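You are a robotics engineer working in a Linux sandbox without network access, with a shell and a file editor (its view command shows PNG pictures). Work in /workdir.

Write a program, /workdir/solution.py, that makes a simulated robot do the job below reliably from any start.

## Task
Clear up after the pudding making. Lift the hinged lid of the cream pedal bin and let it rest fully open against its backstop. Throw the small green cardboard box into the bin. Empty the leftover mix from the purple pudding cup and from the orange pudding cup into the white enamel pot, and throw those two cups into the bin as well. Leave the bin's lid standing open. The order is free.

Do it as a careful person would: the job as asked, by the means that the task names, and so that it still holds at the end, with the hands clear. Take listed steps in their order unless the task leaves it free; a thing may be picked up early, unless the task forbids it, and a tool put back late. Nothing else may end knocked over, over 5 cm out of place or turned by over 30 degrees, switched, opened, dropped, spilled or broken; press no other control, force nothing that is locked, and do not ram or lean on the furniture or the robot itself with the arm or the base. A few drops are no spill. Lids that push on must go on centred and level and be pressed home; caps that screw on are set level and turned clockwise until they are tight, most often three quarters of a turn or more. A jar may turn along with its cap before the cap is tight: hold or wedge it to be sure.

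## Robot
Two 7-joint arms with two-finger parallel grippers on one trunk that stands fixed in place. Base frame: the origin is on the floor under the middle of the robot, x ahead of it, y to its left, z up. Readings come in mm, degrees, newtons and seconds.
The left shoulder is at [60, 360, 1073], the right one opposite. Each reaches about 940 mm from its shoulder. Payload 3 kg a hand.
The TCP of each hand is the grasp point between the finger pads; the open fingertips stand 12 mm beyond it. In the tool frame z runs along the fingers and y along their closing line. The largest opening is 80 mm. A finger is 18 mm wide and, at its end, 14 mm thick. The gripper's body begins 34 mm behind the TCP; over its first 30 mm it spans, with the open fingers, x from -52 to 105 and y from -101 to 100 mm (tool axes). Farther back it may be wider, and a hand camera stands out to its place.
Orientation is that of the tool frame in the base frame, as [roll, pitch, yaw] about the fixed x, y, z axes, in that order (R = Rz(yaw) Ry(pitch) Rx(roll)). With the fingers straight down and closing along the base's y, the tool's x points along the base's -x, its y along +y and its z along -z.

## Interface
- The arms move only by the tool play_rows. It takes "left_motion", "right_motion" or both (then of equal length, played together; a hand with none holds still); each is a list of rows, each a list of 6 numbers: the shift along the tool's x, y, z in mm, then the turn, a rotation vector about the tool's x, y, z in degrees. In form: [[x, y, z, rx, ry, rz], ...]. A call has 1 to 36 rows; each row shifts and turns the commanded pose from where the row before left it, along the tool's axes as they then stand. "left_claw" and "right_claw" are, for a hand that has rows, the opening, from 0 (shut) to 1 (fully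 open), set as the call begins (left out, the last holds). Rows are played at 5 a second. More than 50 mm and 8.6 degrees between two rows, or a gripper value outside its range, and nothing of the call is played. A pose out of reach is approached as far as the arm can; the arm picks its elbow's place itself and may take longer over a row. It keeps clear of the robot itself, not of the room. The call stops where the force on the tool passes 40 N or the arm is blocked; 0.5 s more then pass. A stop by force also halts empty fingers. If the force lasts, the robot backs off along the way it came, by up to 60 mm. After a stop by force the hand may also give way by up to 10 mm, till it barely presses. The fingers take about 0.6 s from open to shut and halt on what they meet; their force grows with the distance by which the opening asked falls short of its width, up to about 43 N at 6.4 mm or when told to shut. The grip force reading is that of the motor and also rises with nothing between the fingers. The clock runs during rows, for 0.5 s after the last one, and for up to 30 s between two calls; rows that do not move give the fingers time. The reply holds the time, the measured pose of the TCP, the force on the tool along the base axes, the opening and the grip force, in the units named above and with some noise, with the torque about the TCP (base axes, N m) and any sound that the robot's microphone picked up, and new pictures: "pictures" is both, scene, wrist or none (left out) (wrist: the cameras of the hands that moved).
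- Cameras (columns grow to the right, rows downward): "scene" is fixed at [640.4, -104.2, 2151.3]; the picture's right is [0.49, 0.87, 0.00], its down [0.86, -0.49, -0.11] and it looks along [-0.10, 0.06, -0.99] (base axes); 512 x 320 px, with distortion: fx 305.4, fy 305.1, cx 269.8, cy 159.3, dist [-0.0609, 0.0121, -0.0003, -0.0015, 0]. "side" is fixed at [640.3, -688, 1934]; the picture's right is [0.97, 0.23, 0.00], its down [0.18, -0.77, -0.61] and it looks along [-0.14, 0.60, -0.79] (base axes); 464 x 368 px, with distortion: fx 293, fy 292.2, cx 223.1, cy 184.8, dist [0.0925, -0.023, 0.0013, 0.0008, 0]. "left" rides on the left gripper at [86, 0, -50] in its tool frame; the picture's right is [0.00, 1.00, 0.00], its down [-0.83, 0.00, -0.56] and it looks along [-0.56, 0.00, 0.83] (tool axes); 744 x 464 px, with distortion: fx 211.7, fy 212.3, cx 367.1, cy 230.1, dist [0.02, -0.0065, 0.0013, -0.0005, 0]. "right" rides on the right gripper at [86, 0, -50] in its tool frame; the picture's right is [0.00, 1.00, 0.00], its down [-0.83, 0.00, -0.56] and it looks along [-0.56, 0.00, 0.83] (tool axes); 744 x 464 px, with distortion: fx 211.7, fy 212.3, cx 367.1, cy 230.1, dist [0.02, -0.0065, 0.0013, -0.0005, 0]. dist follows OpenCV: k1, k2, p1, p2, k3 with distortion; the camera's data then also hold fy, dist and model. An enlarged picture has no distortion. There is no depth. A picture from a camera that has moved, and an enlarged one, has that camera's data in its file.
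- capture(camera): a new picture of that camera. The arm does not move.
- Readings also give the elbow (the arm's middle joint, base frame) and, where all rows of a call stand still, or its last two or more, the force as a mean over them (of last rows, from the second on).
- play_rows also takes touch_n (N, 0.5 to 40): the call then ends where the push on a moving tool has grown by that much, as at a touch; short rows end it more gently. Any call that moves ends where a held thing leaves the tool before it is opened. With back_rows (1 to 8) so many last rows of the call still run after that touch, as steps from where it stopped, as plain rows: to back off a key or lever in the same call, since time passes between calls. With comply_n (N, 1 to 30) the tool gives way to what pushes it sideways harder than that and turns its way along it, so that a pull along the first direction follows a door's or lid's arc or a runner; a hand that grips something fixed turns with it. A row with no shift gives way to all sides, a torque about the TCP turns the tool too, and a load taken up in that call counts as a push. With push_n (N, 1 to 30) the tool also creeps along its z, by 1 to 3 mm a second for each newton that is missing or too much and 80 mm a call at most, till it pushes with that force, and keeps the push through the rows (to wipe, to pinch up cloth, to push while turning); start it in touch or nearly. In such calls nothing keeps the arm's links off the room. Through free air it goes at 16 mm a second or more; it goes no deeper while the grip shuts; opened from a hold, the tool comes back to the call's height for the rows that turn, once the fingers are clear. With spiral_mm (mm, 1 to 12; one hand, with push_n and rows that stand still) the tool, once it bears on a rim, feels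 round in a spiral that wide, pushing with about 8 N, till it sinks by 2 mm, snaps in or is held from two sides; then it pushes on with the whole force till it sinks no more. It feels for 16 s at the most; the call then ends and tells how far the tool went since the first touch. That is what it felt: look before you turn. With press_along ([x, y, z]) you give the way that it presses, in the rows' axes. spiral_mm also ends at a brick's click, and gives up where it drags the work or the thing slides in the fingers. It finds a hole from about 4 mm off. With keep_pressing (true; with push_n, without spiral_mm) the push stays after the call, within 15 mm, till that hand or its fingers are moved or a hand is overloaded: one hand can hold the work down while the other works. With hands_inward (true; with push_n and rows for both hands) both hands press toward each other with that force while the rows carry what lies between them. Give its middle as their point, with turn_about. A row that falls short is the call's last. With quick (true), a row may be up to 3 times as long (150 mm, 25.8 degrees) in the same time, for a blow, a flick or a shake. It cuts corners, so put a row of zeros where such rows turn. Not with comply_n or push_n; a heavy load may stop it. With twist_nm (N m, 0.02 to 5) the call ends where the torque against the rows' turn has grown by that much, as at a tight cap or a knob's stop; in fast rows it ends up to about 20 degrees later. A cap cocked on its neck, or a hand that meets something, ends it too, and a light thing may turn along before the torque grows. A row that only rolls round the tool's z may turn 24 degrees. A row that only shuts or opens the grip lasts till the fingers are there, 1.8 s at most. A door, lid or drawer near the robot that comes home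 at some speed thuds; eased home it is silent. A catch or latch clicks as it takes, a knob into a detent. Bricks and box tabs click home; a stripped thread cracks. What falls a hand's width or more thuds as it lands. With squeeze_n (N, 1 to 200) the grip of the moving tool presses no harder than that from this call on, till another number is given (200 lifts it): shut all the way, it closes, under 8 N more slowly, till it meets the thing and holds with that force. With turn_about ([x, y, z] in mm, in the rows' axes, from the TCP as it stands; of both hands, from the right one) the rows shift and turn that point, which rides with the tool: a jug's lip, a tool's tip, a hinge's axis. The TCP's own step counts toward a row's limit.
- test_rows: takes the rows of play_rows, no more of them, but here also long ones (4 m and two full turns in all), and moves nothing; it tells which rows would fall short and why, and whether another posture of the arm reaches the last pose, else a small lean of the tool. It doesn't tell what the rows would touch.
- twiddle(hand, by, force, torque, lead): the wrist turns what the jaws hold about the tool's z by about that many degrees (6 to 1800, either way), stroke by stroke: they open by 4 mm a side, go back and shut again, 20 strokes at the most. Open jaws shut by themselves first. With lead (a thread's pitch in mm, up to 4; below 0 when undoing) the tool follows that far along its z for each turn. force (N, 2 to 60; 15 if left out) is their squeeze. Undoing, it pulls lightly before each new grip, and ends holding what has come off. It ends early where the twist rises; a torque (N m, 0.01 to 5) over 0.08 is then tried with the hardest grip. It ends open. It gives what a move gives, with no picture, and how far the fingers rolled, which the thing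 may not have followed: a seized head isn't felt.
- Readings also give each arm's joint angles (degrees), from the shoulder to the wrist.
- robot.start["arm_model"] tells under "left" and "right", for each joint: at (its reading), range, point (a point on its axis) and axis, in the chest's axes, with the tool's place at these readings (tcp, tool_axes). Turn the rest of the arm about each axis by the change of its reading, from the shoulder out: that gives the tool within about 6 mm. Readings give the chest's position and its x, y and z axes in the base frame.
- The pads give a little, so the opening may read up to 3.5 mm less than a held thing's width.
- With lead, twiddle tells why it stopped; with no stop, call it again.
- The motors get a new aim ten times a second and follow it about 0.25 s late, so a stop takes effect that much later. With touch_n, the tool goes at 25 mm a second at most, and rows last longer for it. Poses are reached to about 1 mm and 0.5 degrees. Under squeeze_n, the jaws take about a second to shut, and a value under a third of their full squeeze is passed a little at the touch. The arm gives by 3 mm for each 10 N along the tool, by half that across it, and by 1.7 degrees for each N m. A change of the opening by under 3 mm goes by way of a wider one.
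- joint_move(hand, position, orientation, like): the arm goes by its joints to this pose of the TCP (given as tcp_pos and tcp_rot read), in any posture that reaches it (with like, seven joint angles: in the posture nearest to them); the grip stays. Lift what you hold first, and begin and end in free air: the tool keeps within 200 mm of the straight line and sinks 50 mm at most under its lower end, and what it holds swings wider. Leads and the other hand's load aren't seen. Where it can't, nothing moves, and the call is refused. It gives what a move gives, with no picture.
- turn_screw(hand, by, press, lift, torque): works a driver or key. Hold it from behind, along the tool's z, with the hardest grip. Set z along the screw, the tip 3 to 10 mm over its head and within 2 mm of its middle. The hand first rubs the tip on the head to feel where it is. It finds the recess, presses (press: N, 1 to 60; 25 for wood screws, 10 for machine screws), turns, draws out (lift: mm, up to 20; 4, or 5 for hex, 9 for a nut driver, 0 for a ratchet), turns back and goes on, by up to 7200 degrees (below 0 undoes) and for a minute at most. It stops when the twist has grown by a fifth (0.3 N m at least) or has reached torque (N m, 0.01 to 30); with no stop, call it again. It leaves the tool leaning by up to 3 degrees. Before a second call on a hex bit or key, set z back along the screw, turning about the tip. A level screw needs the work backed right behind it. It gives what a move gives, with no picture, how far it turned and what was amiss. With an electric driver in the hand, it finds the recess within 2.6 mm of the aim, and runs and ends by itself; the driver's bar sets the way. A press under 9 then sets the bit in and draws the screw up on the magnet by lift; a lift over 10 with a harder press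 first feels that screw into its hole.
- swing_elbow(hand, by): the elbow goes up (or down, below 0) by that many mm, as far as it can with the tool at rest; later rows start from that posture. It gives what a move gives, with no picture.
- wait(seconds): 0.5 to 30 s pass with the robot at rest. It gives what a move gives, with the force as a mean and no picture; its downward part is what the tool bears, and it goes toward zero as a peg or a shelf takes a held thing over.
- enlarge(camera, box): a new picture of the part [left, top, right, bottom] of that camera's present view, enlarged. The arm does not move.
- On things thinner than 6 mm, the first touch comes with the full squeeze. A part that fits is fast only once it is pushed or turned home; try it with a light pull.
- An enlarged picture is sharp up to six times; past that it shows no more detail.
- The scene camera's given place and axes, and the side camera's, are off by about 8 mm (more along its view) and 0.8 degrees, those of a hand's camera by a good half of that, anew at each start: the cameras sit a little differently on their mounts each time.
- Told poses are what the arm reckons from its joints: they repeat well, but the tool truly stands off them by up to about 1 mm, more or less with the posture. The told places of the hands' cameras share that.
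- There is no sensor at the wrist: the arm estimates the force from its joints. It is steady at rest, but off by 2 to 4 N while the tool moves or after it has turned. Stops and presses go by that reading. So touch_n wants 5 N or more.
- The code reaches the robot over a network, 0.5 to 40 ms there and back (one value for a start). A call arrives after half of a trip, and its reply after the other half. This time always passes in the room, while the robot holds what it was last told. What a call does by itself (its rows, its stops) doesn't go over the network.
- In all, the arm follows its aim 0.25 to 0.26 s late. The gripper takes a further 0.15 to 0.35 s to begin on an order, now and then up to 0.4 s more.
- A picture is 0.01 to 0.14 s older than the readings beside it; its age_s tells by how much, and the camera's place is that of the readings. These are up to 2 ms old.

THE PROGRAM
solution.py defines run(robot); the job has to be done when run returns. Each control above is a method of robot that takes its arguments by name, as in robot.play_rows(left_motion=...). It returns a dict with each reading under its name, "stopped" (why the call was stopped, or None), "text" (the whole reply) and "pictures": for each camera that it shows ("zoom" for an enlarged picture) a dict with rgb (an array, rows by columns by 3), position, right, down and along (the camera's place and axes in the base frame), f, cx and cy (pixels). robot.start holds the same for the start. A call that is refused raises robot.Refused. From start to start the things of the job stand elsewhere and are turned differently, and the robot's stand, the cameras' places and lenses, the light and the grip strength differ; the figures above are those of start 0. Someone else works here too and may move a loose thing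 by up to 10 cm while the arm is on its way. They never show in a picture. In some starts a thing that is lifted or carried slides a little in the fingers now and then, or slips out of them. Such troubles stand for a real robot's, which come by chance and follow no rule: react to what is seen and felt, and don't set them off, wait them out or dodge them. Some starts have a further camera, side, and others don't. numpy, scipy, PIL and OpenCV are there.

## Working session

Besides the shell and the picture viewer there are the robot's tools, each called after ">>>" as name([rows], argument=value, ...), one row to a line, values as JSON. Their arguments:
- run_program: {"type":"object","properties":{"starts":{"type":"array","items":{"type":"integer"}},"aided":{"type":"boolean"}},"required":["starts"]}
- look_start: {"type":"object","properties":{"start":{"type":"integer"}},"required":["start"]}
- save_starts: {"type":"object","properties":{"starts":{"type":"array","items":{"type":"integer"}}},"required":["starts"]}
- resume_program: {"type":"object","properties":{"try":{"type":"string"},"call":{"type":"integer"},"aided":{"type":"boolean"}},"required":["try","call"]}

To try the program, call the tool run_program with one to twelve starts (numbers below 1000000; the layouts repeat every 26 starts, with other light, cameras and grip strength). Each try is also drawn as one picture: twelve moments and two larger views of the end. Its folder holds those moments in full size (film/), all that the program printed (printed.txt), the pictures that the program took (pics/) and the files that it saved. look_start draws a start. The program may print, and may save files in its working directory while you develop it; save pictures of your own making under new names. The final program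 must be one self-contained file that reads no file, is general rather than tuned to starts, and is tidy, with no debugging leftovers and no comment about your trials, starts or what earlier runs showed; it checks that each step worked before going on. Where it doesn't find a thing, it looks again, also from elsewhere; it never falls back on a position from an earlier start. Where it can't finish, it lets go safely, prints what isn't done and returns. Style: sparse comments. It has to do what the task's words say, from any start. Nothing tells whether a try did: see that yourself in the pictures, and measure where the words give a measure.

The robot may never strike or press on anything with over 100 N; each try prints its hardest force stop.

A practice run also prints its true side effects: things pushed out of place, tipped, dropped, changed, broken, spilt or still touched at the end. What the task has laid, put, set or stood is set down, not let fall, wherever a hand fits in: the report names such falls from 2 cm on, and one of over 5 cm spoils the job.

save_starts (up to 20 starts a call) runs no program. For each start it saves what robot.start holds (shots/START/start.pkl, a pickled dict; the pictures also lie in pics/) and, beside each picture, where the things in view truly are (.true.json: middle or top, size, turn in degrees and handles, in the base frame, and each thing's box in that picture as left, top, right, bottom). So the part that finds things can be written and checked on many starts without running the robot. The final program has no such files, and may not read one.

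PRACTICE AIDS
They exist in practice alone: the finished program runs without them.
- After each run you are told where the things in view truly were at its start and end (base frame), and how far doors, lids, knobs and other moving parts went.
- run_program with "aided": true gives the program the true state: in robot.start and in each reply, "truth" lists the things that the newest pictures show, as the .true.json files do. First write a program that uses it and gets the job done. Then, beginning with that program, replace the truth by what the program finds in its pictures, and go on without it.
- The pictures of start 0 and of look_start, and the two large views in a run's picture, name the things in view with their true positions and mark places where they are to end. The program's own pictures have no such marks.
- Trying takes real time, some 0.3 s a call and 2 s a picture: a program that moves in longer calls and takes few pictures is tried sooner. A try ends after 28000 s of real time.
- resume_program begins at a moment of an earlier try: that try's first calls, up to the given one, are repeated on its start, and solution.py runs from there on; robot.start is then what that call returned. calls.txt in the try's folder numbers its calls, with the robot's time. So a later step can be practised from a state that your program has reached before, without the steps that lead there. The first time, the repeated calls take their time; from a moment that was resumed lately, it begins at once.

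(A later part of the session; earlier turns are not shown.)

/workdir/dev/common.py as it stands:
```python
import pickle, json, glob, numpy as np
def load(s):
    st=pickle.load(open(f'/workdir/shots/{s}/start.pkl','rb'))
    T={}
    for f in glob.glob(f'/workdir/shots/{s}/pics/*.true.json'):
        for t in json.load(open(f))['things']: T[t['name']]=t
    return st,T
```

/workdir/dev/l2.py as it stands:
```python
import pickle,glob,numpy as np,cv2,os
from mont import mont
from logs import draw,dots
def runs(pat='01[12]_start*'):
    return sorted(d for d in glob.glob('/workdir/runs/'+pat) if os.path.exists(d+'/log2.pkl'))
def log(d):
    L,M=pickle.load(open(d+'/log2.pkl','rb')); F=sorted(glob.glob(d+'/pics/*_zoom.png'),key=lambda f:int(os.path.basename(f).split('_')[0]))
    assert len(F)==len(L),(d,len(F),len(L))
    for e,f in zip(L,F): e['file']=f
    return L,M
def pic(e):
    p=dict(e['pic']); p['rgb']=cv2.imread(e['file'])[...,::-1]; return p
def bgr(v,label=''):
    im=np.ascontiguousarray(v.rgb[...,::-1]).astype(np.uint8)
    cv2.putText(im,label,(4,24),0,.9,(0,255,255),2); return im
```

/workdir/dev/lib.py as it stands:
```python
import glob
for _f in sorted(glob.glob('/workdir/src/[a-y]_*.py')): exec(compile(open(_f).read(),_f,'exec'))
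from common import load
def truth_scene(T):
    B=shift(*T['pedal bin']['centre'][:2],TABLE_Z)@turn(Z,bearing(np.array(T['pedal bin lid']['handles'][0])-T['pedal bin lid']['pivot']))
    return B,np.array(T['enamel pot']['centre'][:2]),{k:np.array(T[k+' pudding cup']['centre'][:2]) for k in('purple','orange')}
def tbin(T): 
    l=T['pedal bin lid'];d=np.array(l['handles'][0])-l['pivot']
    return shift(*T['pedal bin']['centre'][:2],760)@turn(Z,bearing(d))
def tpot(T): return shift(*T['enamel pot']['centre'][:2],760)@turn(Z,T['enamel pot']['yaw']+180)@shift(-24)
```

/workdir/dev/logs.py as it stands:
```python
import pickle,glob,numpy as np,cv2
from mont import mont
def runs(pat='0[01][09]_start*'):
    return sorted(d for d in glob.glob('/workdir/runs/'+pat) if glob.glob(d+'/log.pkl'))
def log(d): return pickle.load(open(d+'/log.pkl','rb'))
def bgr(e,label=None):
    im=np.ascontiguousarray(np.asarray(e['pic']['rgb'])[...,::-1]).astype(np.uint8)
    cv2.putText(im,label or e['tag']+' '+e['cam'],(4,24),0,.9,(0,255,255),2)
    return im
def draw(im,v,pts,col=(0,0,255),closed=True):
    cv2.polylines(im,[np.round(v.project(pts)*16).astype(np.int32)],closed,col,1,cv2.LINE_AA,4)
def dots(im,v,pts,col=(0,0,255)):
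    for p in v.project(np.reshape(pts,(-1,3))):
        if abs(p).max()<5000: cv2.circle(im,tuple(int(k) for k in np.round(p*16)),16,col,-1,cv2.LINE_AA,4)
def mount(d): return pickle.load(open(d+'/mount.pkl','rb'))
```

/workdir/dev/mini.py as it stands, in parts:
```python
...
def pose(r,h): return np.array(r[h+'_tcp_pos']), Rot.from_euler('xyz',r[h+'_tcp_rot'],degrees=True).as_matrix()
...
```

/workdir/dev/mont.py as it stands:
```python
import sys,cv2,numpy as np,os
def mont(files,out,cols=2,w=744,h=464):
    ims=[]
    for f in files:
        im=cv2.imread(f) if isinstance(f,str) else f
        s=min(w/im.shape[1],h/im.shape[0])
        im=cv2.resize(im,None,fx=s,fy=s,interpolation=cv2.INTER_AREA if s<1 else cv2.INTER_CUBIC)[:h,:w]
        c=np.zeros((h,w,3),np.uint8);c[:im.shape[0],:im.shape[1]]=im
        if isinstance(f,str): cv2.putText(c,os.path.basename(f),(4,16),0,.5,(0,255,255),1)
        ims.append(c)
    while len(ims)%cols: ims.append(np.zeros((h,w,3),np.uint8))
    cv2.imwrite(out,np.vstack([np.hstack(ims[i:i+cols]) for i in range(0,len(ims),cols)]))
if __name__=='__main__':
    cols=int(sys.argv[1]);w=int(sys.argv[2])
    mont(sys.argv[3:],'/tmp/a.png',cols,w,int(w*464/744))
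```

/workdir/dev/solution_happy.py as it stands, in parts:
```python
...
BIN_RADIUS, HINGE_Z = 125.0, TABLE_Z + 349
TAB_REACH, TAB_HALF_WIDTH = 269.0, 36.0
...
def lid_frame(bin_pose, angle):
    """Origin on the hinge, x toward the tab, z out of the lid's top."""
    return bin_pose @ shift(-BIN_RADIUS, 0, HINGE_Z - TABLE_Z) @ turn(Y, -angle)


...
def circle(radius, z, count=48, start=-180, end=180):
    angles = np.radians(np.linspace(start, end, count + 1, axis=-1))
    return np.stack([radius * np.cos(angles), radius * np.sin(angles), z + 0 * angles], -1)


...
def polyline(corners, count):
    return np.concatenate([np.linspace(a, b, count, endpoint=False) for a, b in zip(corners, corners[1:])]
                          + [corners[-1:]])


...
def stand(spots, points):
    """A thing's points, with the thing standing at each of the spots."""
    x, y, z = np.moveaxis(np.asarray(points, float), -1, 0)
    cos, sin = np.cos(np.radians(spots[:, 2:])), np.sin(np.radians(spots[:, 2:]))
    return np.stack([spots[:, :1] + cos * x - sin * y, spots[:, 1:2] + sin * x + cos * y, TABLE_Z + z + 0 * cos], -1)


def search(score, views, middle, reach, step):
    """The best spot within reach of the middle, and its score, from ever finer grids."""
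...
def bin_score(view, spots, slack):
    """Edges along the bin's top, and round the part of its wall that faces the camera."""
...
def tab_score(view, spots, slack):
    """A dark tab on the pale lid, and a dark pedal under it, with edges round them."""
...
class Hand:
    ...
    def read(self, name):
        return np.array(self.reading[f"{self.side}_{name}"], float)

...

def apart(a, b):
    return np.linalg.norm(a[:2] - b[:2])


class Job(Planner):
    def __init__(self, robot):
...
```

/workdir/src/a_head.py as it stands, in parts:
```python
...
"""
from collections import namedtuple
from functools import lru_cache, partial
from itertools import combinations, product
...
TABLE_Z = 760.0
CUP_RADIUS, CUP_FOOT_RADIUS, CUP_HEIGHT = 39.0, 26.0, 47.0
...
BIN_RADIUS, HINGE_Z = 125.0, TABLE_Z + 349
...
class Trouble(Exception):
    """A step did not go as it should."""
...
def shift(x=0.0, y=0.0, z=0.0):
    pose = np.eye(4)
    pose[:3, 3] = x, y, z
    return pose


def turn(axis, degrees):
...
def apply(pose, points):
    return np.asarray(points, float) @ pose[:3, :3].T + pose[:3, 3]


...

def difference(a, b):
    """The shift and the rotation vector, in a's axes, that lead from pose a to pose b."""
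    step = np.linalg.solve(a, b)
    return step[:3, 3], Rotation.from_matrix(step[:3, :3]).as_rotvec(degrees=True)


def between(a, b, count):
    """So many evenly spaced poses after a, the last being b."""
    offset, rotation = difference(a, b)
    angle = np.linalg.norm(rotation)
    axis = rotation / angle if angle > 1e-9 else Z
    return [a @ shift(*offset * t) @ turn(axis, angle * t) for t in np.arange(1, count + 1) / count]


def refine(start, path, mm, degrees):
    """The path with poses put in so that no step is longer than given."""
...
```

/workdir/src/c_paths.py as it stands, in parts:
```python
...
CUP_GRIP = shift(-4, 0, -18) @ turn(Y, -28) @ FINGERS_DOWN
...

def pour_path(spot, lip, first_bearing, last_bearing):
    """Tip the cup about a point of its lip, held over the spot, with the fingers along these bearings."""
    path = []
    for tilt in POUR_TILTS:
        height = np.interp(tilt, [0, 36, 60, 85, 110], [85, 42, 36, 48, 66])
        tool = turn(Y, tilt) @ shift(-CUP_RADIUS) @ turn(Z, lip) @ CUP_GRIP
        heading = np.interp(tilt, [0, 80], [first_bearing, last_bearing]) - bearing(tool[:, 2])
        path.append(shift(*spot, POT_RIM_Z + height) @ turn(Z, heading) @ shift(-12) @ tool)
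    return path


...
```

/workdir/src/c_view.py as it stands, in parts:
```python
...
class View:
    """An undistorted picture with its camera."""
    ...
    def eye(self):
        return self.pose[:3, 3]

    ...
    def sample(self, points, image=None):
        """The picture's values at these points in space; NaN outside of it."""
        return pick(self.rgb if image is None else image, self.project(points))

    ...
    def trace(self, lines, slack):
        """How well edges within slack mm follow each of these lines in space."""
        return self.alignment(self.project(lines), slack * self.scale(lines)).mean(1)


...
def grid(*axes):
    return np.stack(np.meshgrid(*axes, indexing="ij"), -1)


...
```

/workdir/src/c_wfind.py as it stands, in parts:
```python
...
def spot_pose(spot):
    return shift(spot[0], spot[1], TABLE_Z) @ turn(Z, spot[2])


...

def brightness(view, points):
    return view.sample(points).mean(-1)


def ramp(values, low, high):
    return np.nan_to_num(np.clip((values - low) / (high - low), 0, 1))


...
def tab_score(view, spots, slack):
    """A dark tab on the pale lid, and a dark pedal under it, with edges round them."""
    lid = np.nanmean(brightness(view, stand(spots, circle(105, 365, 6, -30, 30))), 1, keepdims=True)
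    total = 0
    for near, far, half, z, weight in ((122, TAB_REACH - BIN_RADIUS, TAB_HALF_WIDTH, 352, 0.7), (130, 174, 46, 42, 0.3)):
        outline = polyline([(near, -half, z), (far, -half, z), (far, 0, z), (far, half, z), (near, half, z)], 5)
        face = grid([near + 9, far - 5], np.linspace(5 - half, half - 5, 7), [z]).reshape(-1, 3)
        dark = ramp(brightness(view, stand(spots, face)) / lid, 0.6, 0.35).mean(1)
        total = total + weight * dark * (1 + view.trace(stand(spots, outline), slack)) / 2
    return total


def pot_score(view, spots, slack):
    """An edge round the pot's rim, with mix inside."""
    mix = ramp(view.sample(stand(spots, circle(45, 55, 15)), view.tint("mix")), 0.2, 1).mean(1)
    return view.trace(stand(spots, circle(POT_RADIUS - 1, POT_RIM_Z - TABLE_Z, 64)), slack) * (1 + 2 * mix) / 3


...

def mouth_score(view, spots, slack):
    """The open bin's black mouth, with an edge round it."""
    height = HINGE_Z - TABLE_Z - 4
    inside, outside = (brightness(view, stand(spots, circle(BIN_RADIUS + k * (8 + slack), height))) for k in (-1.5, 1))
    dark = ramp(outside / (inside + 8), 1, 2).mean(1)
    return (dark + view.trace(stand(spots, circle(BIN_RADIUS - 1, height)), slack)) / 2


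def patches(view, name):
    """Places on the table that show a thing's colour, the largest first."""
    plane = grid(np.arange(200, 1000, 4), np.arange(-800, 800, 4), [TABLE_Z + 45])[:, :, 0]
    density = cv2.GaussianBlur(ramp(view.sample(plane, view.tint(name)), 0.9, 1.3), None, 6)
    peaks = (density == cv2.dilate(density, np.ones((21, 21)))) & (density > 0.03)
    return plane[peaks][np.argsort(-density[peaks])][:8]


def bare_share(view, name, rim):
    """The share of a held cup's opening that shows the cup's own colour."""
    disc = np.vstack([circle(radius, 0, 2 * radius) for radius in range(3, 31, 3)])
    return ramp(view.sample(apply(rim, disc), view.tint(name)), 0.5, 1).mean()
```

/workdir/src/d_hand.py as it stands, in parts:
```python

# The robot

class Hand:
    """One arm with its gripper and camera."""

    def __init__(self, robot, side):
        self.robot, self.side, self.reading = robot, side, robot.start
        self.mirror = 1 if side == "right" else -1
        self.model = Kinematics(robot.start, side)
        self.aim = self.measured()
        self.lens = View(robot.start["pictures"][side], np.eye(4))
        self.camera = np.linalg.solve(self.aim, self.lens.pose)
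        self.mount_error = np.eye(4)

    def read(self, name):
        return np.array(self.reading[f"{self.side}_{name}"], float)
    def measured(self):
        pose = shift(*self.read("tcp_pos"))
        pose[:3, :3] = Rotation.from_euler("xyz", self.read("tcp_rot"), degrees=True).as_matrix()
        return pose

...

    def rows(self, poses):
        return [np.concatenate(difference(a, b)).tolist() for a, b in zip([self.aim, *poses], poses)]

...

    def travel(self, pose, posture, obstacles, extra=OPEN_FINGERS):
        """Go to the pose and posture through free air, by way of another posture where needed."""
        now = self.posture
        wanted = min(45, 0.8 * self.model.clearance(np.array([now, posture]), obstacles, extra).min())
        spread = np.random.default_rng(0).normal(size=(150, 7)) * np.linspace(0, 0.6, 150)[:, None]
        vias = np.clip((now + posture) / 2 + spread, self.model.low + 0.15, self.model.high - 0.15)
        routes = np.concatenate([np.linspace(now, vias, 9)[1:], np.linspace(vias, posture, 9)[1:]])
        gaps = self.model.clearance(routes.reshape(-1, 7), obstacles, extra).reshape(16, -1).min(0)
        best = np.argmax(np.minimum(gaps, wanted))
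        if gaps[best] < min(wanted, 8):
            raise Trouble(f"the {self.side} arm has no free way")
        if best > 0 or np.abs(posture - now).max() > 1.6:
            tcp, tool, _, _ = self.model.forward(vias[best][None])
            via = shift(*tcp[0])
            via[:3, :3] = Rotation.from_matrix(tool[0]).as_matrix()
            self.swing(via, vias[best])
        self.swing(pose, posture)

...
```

View /tmp/a.png

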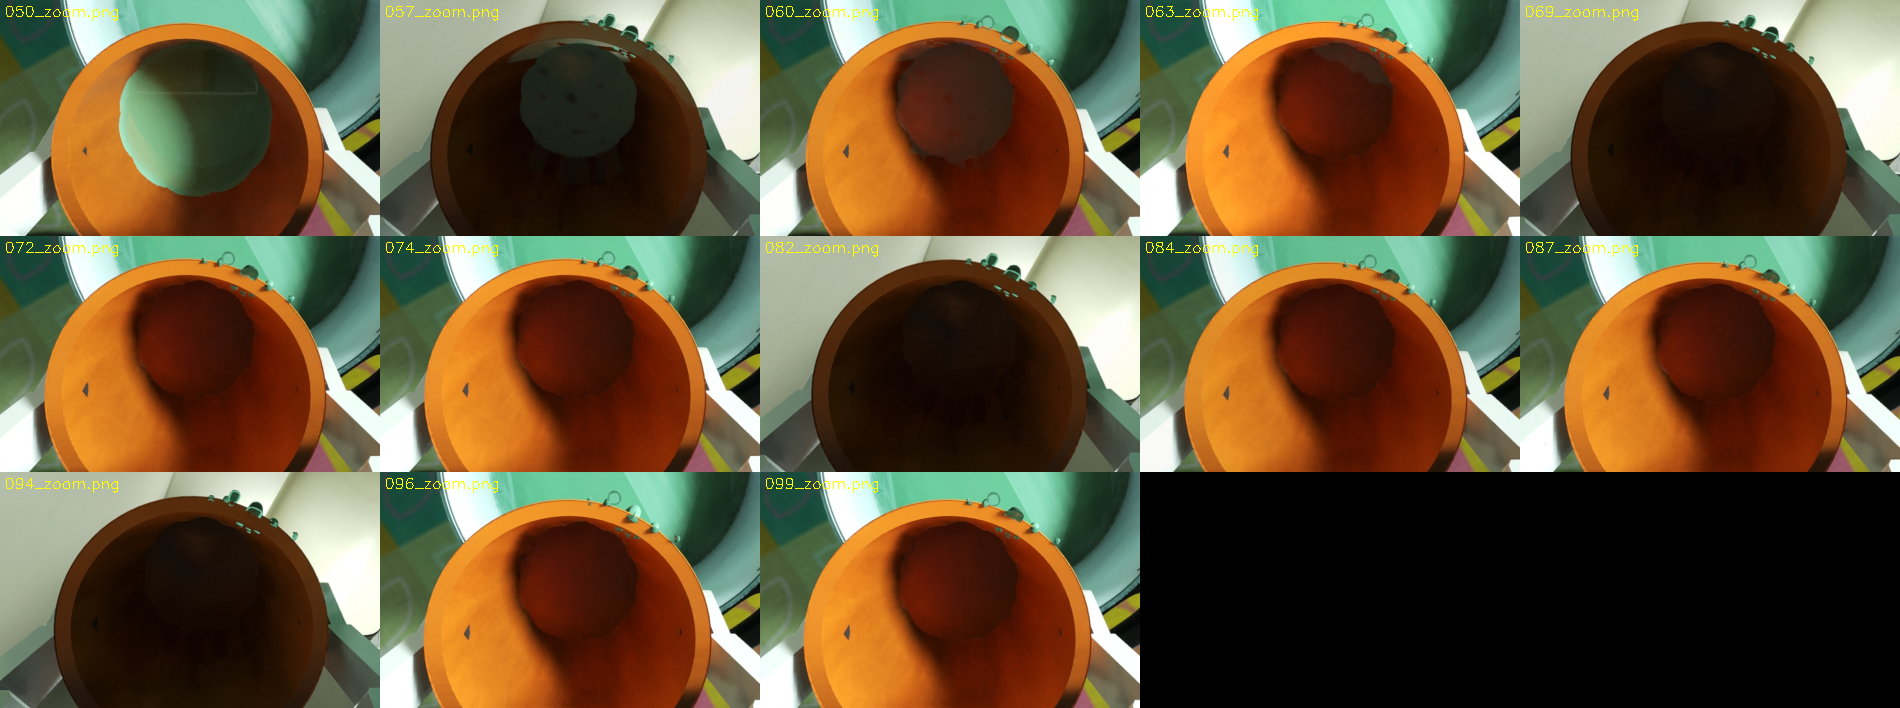

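```bash
cd /workdir/dev; cat > t3.py <<'E'
from lib import *
from l2 import *
import re,collections
np.set_printoptions(precision=2,suppress=True,linewidth=200)
def lid_score(angle, view, spots, slack):
    rim = circle(BIN_RADIUS - 1, 2, 40, -130, 130) + BIN_RADIUS * X
    tab = polyline([(x, y * TAB_HALF_WIDTH, 5) for x, y in ((246, -1), (TAB_REACH, -1), (TAB_REACH, 1), (246, 1))], 6)
    return sum(view.trace(stand(spots, apply(lid_frame(np.eye(4), angle), line)), slack) for line in (rim,tab)) / 2
R=collections.defaultdict(list)
for d in runs():
    L,M=log(d); P=open(d+'/printed.txt').read()
    B=np.array(re.search(r'tab \[(.*?)\]',P)[1].split(),float); Q=np.array(re.search(r'pot \[(.*?)\]',P)[1].split(),float)
    k=0;first=True
    for e in L:
        t=e['tag']; jobs=[]
        if t=='open_lid/look_round': jobs=[('approach',bin_score,B),('approach mouth(shut)',mouth_score,B),('approach+tab',lambda *a:(bin_score(*a)+tab_score(*a))/2,B)]
        if t=='empty/look_round': jobs=[(['over','tipping'][k%2],pot_score,Q)];k+=1
        if t=='throw/look_round': jobs=[('mouth',mouth_score,B)]
        if t=='survey/look_wide' and first: first=False; jobs=[('survey bin',bin_score,B),('survey mouth',mouth_score,B),('survey pot',pot_score,Q)]
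        if e is L[7]: jobs=[('survey mouth(shut)',mouth_score,B),('survey bin(shut)',bin_score,B)]
        if not jobs: continue
        v=View(pic(e),M[e['cam']])
        for n,f,c in jobs:
            sp,s=search(f,[v],c,(8,8,0),(4,4,0))
            g=lambda vv,S,sl: f(vv,S,sl)*(np.linalg.norm(S[:,:2]-c[:2],axis=1)>25)
            _,s2=search(g,[v],c,(200,200,0),(8,8,0))
            R[n].append((s,s2))
for n,a in R.items():
    a=np.array(a);print(n,'true',np.percentile(a[:,0],[0,20,50,100]),'false',np.percentile(a[:,1],[0,50,100]),'diff',np.sort(a[:,0]-a[:,1])[:3])
E
python t3.py 2>&1 | grep -v -i -E "warn|nanmean"
```

```text
survey mouth(shut) true [0.17 0.18 0.19 0.23] false [0.17 0.21 0.29] diff [-0.09 -0.05 -0.05]
survey bin(shut) true [0.42 0.47 0.5  0.55] false [0.24 0.27 0.37] diff [0.11 0.14 0.14]
approach true [0.28 0.42 0.51 0.58] false [0.22 0.28 0.35] diff [0.   0.04 0.12]
approach mouth(shut) true [0.21 0.22 0.23 0.33] false [0.22 0.27 0.31] diff [-0.06 -0.05 -0.04]
approach+tab true [0.51 0.55 0.61 0.66] false [0.34 0.4  0.44] diff [0.08 0.08 0.17]
survey bin true [0.46 0.5  0.52 0.67] false [0.24 0.27 0.37] diff [0.13 0.19 0.2 ]
survey mouth true [0.23 0.26 0.27 0.57] false [0.18 0.21 0.33] diff [0.   0.02 0.04]
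survey pot true [0.75 0.8  0.83 0.87] false [0.38 0.47 0.57] diff [0.22 0.24 0.32]
mouth true [0.5  0.53 0.57 0.73] false [0.28 0.34 0.48] diff [0.1  0.15 0.16]
over true [0.42 0.45 0.46 0.57] false [0.18 0.22 0.27] diff [0.18 0.18 0.19]
tipping true [0.24 0.27 0.3  0.38] false [0.18 0.22 0.33] diff [-0.07 -0.03 -0.01]
```

```bash
cd /workdir; cp -r src dev/src_happy; python - <<'E'
def sub(f,a,b):
    s=open(f).read(); assert s.count(a)==1,(f,a,s.count(a)); open(f,'w').write(s.replace(a,b))
def cut(f,a,b,new):
    s=open(f).read(); i=s.index(a); j=s.index(b,i) if b else len(s); open(f,'w').write(s[:i]+new+s[j:])
f='src/a_head.py'
sub(f,'from collections import namedtuple\n','from collections import Counter, namedtuple\nfrom contextlib import contextmanager, suppress\n')
sub(f,'''def between(a, b, count):''','''def span(a, b):
    """One measure of how far two poses are apart; a degree counts as 3 mm."""
    offset, rotation = difference(a, b)
    return np.linalg.norm([*offset, *3 * rotation])


def between(a, b, count):''')
sub(f,'''def difference(a, b):''','''def apart(a, b):
    return np.linalg.norm(a[:2] - b[:2])


def difference(a, b):''')
f='src/c_paths.py'
sub(f,'def pour_path(spot, lip, first_bearing, last_bearing):','def pour_path(grip, spot, lip, first_bearing, last_bearing):')
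sub(f,'turn(Z, lip) @ CUP_GRIP','turn(Z, lip) @ grip')
f='src/c_wfind.py'
sub(f,'lid = np.nanmean(brightness','lid = np.fmax.reduce(brightness')
sub(f,'''def brightness(view, points):''','''def track(score, views, spot, least):
    """The spot itself if the thing still stands there, else where it stands now, else None."""
    _, stayed = search(score, views, spot, (8, 8, 0), (4, 4, 0))
    elsewhere, moved = search(score, views, spot, (130, 130, 0), (8, 8, 0))
    if max(stayed, moved) < least:
        return None
    return elsewhere if moved > stayed + 0.05 else spot


def brightness(view, points):''')
sub(f,'''def pot_score(view''','''def shut_bin_score(view, spots, slack):
    return (bin_score(view, spots, slack) + tab_score(view, spots, slack)) / 2


def mouth_score(view, spots, slack):
    """The open bin's black mouth, with an edge round it."""
    height = HINGE_Z - TABLE_Z - 4
    inside, outside = (brightness(view, stand(spots, circle(BIN_RADIUS + k * (8 + slack), height))) for k in (-1.5, 1))
    dark = ramp(outside / (inside + 8), 1, 2).mean(1)
    return (dark + view.trace(stand(spots, circle(BIN_RADIUS - 1, height)), slack)) / 2


def pot_score(view''')
s=open(f).read(); i=s.rindex('def mouth_score'); j=s.index('def patches'); open(f,'w').write(s[:i]+s[j:])
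sub(f,'''def bare_share(''','''def lies_in_bin(view, name, bin_spot):
    """Whether a thing's colour covers about as much of the bin's floor (in square mm) as the thing can."""
    floor = grid(np.arange(-110, 111, 2), np.arange(-110, 111, 2), [50])[:, :, 0]
    tint = view.sample(apply(spot_pose(bin_spot), floor), view.tint(name))
    return 60 < 4 * np.sum(tint[np.linalg.norm(floor[..., :2], axis=2) < 110] > 1) < 9000


def find_held_rim(view, name, rim):
    """The pose of a held cup's rim, which may have slid and turned between the pads from the given one."""
    pads = rim @ turn(X, 90) @ shift(z=-TABLE_Z)
    flange = [apply(turn(X, -90), circle(CUP_RADIUS - inset, 0, 40)) for inset in (2, 4, 6)]

    def score(view, slides, slack):
        outer, top, inner = (apply(pads, stand(slides, line)) for line in flange)
        coloured = ramp(view.sample(top, view.tint(name)), 0.15, 0.8).mean(1)
        return coloured * (view.trace(outer, slack) + view.trace(inner, slack)) / 2

    slide, fit = search(score, [view], (0, 0, 0), (15, 15, 30), (3, 3, 6))
    return pads @ spot_pose(slide) @ turn(X, -90) if fit > 0.3 else rim


def bare_share(''')
f='src/d_hand.py'
sub(f,'''# The robot

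class Hand:''','''# The robot

FULL_OPENING, SQUEEZE = 80.0, 20.0


class Hand:''')
sub(f,'''        self.mount_error = np.eye(4)
''','''        self.mount_error = np.eye(4)
        self.thuds = 0
''')
cut(f,'    def rows(self, poses):','    def travel(self','''    def order(self, control, **arguments):
        try:
            self.reading = control(**arguments)
        except self.robot.Refused as refusal:
            raise Trouble(f"the {self.side} arm refused a move: {refusal}") from None
        self.thuds += "thud" in self.reading["text"]

    def play(self, poses, **options):
        rows = [np.concatenate(difference(a, b)).tolist() for a, b in zip([self.aim, *poses], poses)]
        self.order(self.robot.play_rows, **{f"{self.side}_motion": rows}, **options)

    def check_arrival(self, pose):
        offset, rotation = difference(self.measured(), pose)
        if self.reading["stopped"] or np.linalg.norm(offset) > 6 or np.linalg.norm(rotation) > 3:
            self.aim = self.measured()
            raise Trouble(f"the {self.side} hand stopped short: {self.reading['stopped'] or 'out of reach'}")
        self.aim = pose

    def follow(self, path, mm=35.0, degrees=7.0, rest=0, **options):
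        """Move through the poses in rows no longer than given, then stand still for some rows."""
        poses = refine(self.aim, path, mm, degrees)
        poses += [poses[-1] if poses else self.aim] * rest
        for k in range(0, len(poses), 36):
            part = poses[k:k + 36]
            self.play(part, **options)
            self.check_arrival(part[-1])

    @contextmanager
    def along(self, path):
        """Back out to the start of the path if there is trouble on it."""
        try:
            yield
        except Trouble:
            passed = np.argmin([span(a, self.aim) + span(self.aim, b) - span(a, b) for a, b in zip(path, path[1:])])
            self.follow(path[passed::-1], mm=15, degrees=5)
            raise

    def grip(self, opening, squeeze=200):
        """Work the fingers until they stand still."""
        self.play([self.aim] * 4, squeeze_n=squeeze, **{f"{self.side}_claw": opening / FULL_OPENING})
        for _ in range(4):
            before = self.gap
            self.order(self.robot.wait, seconds=0.5)
            if abs(self.gap - before) < 0.5:
                break

    def open(self):
        if self.gap < FULL_OPENING - 1:
            self.grip(FULL_OPENING)

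    def holds(self):
        """Shut the fingers and feel whether something is between them."""
        self.grip(0, SQUEEZE)
        return self.gap > 15

    def swing(self, pose, posture):
        """Go to the pose by the joints."""
        angles = Rotation.from_matrix(pose[:3, :3]).as_euler("xyz", degrees=True)
        self.order(self.robot.joint_move, hand=self.side, position=pose[:3, 3].tolist(),
                   orientation=angles.tolist(), like=np.degrees(posture).tolist())
        self.check_arrival(pose)

''')
E
grep -rhi "thud" runs/01*/printed.txt | sed 's/[0-9.]\+//g' | sort | uniq -c | sort -rn | head; grep -rh '  !' runs/012*/printed.txt | grep -v thud | sed 's/[0-9.]\+//g' | sort | uniq -c | sort -rn | head -5; cd dev; python mont.py 3 620 ../shots/{17,0,13}/pics/000_scene.png
```

```text
     42   !   throw/grip/follow play_rows None ['heard: thud']
     35   !  release play_rows None ['heard: thud']
      1   !  release play_rows None ['heard: thud, thud']
      1   !   throw/grip/follow play_rows None ['heard: thud, thud']
```

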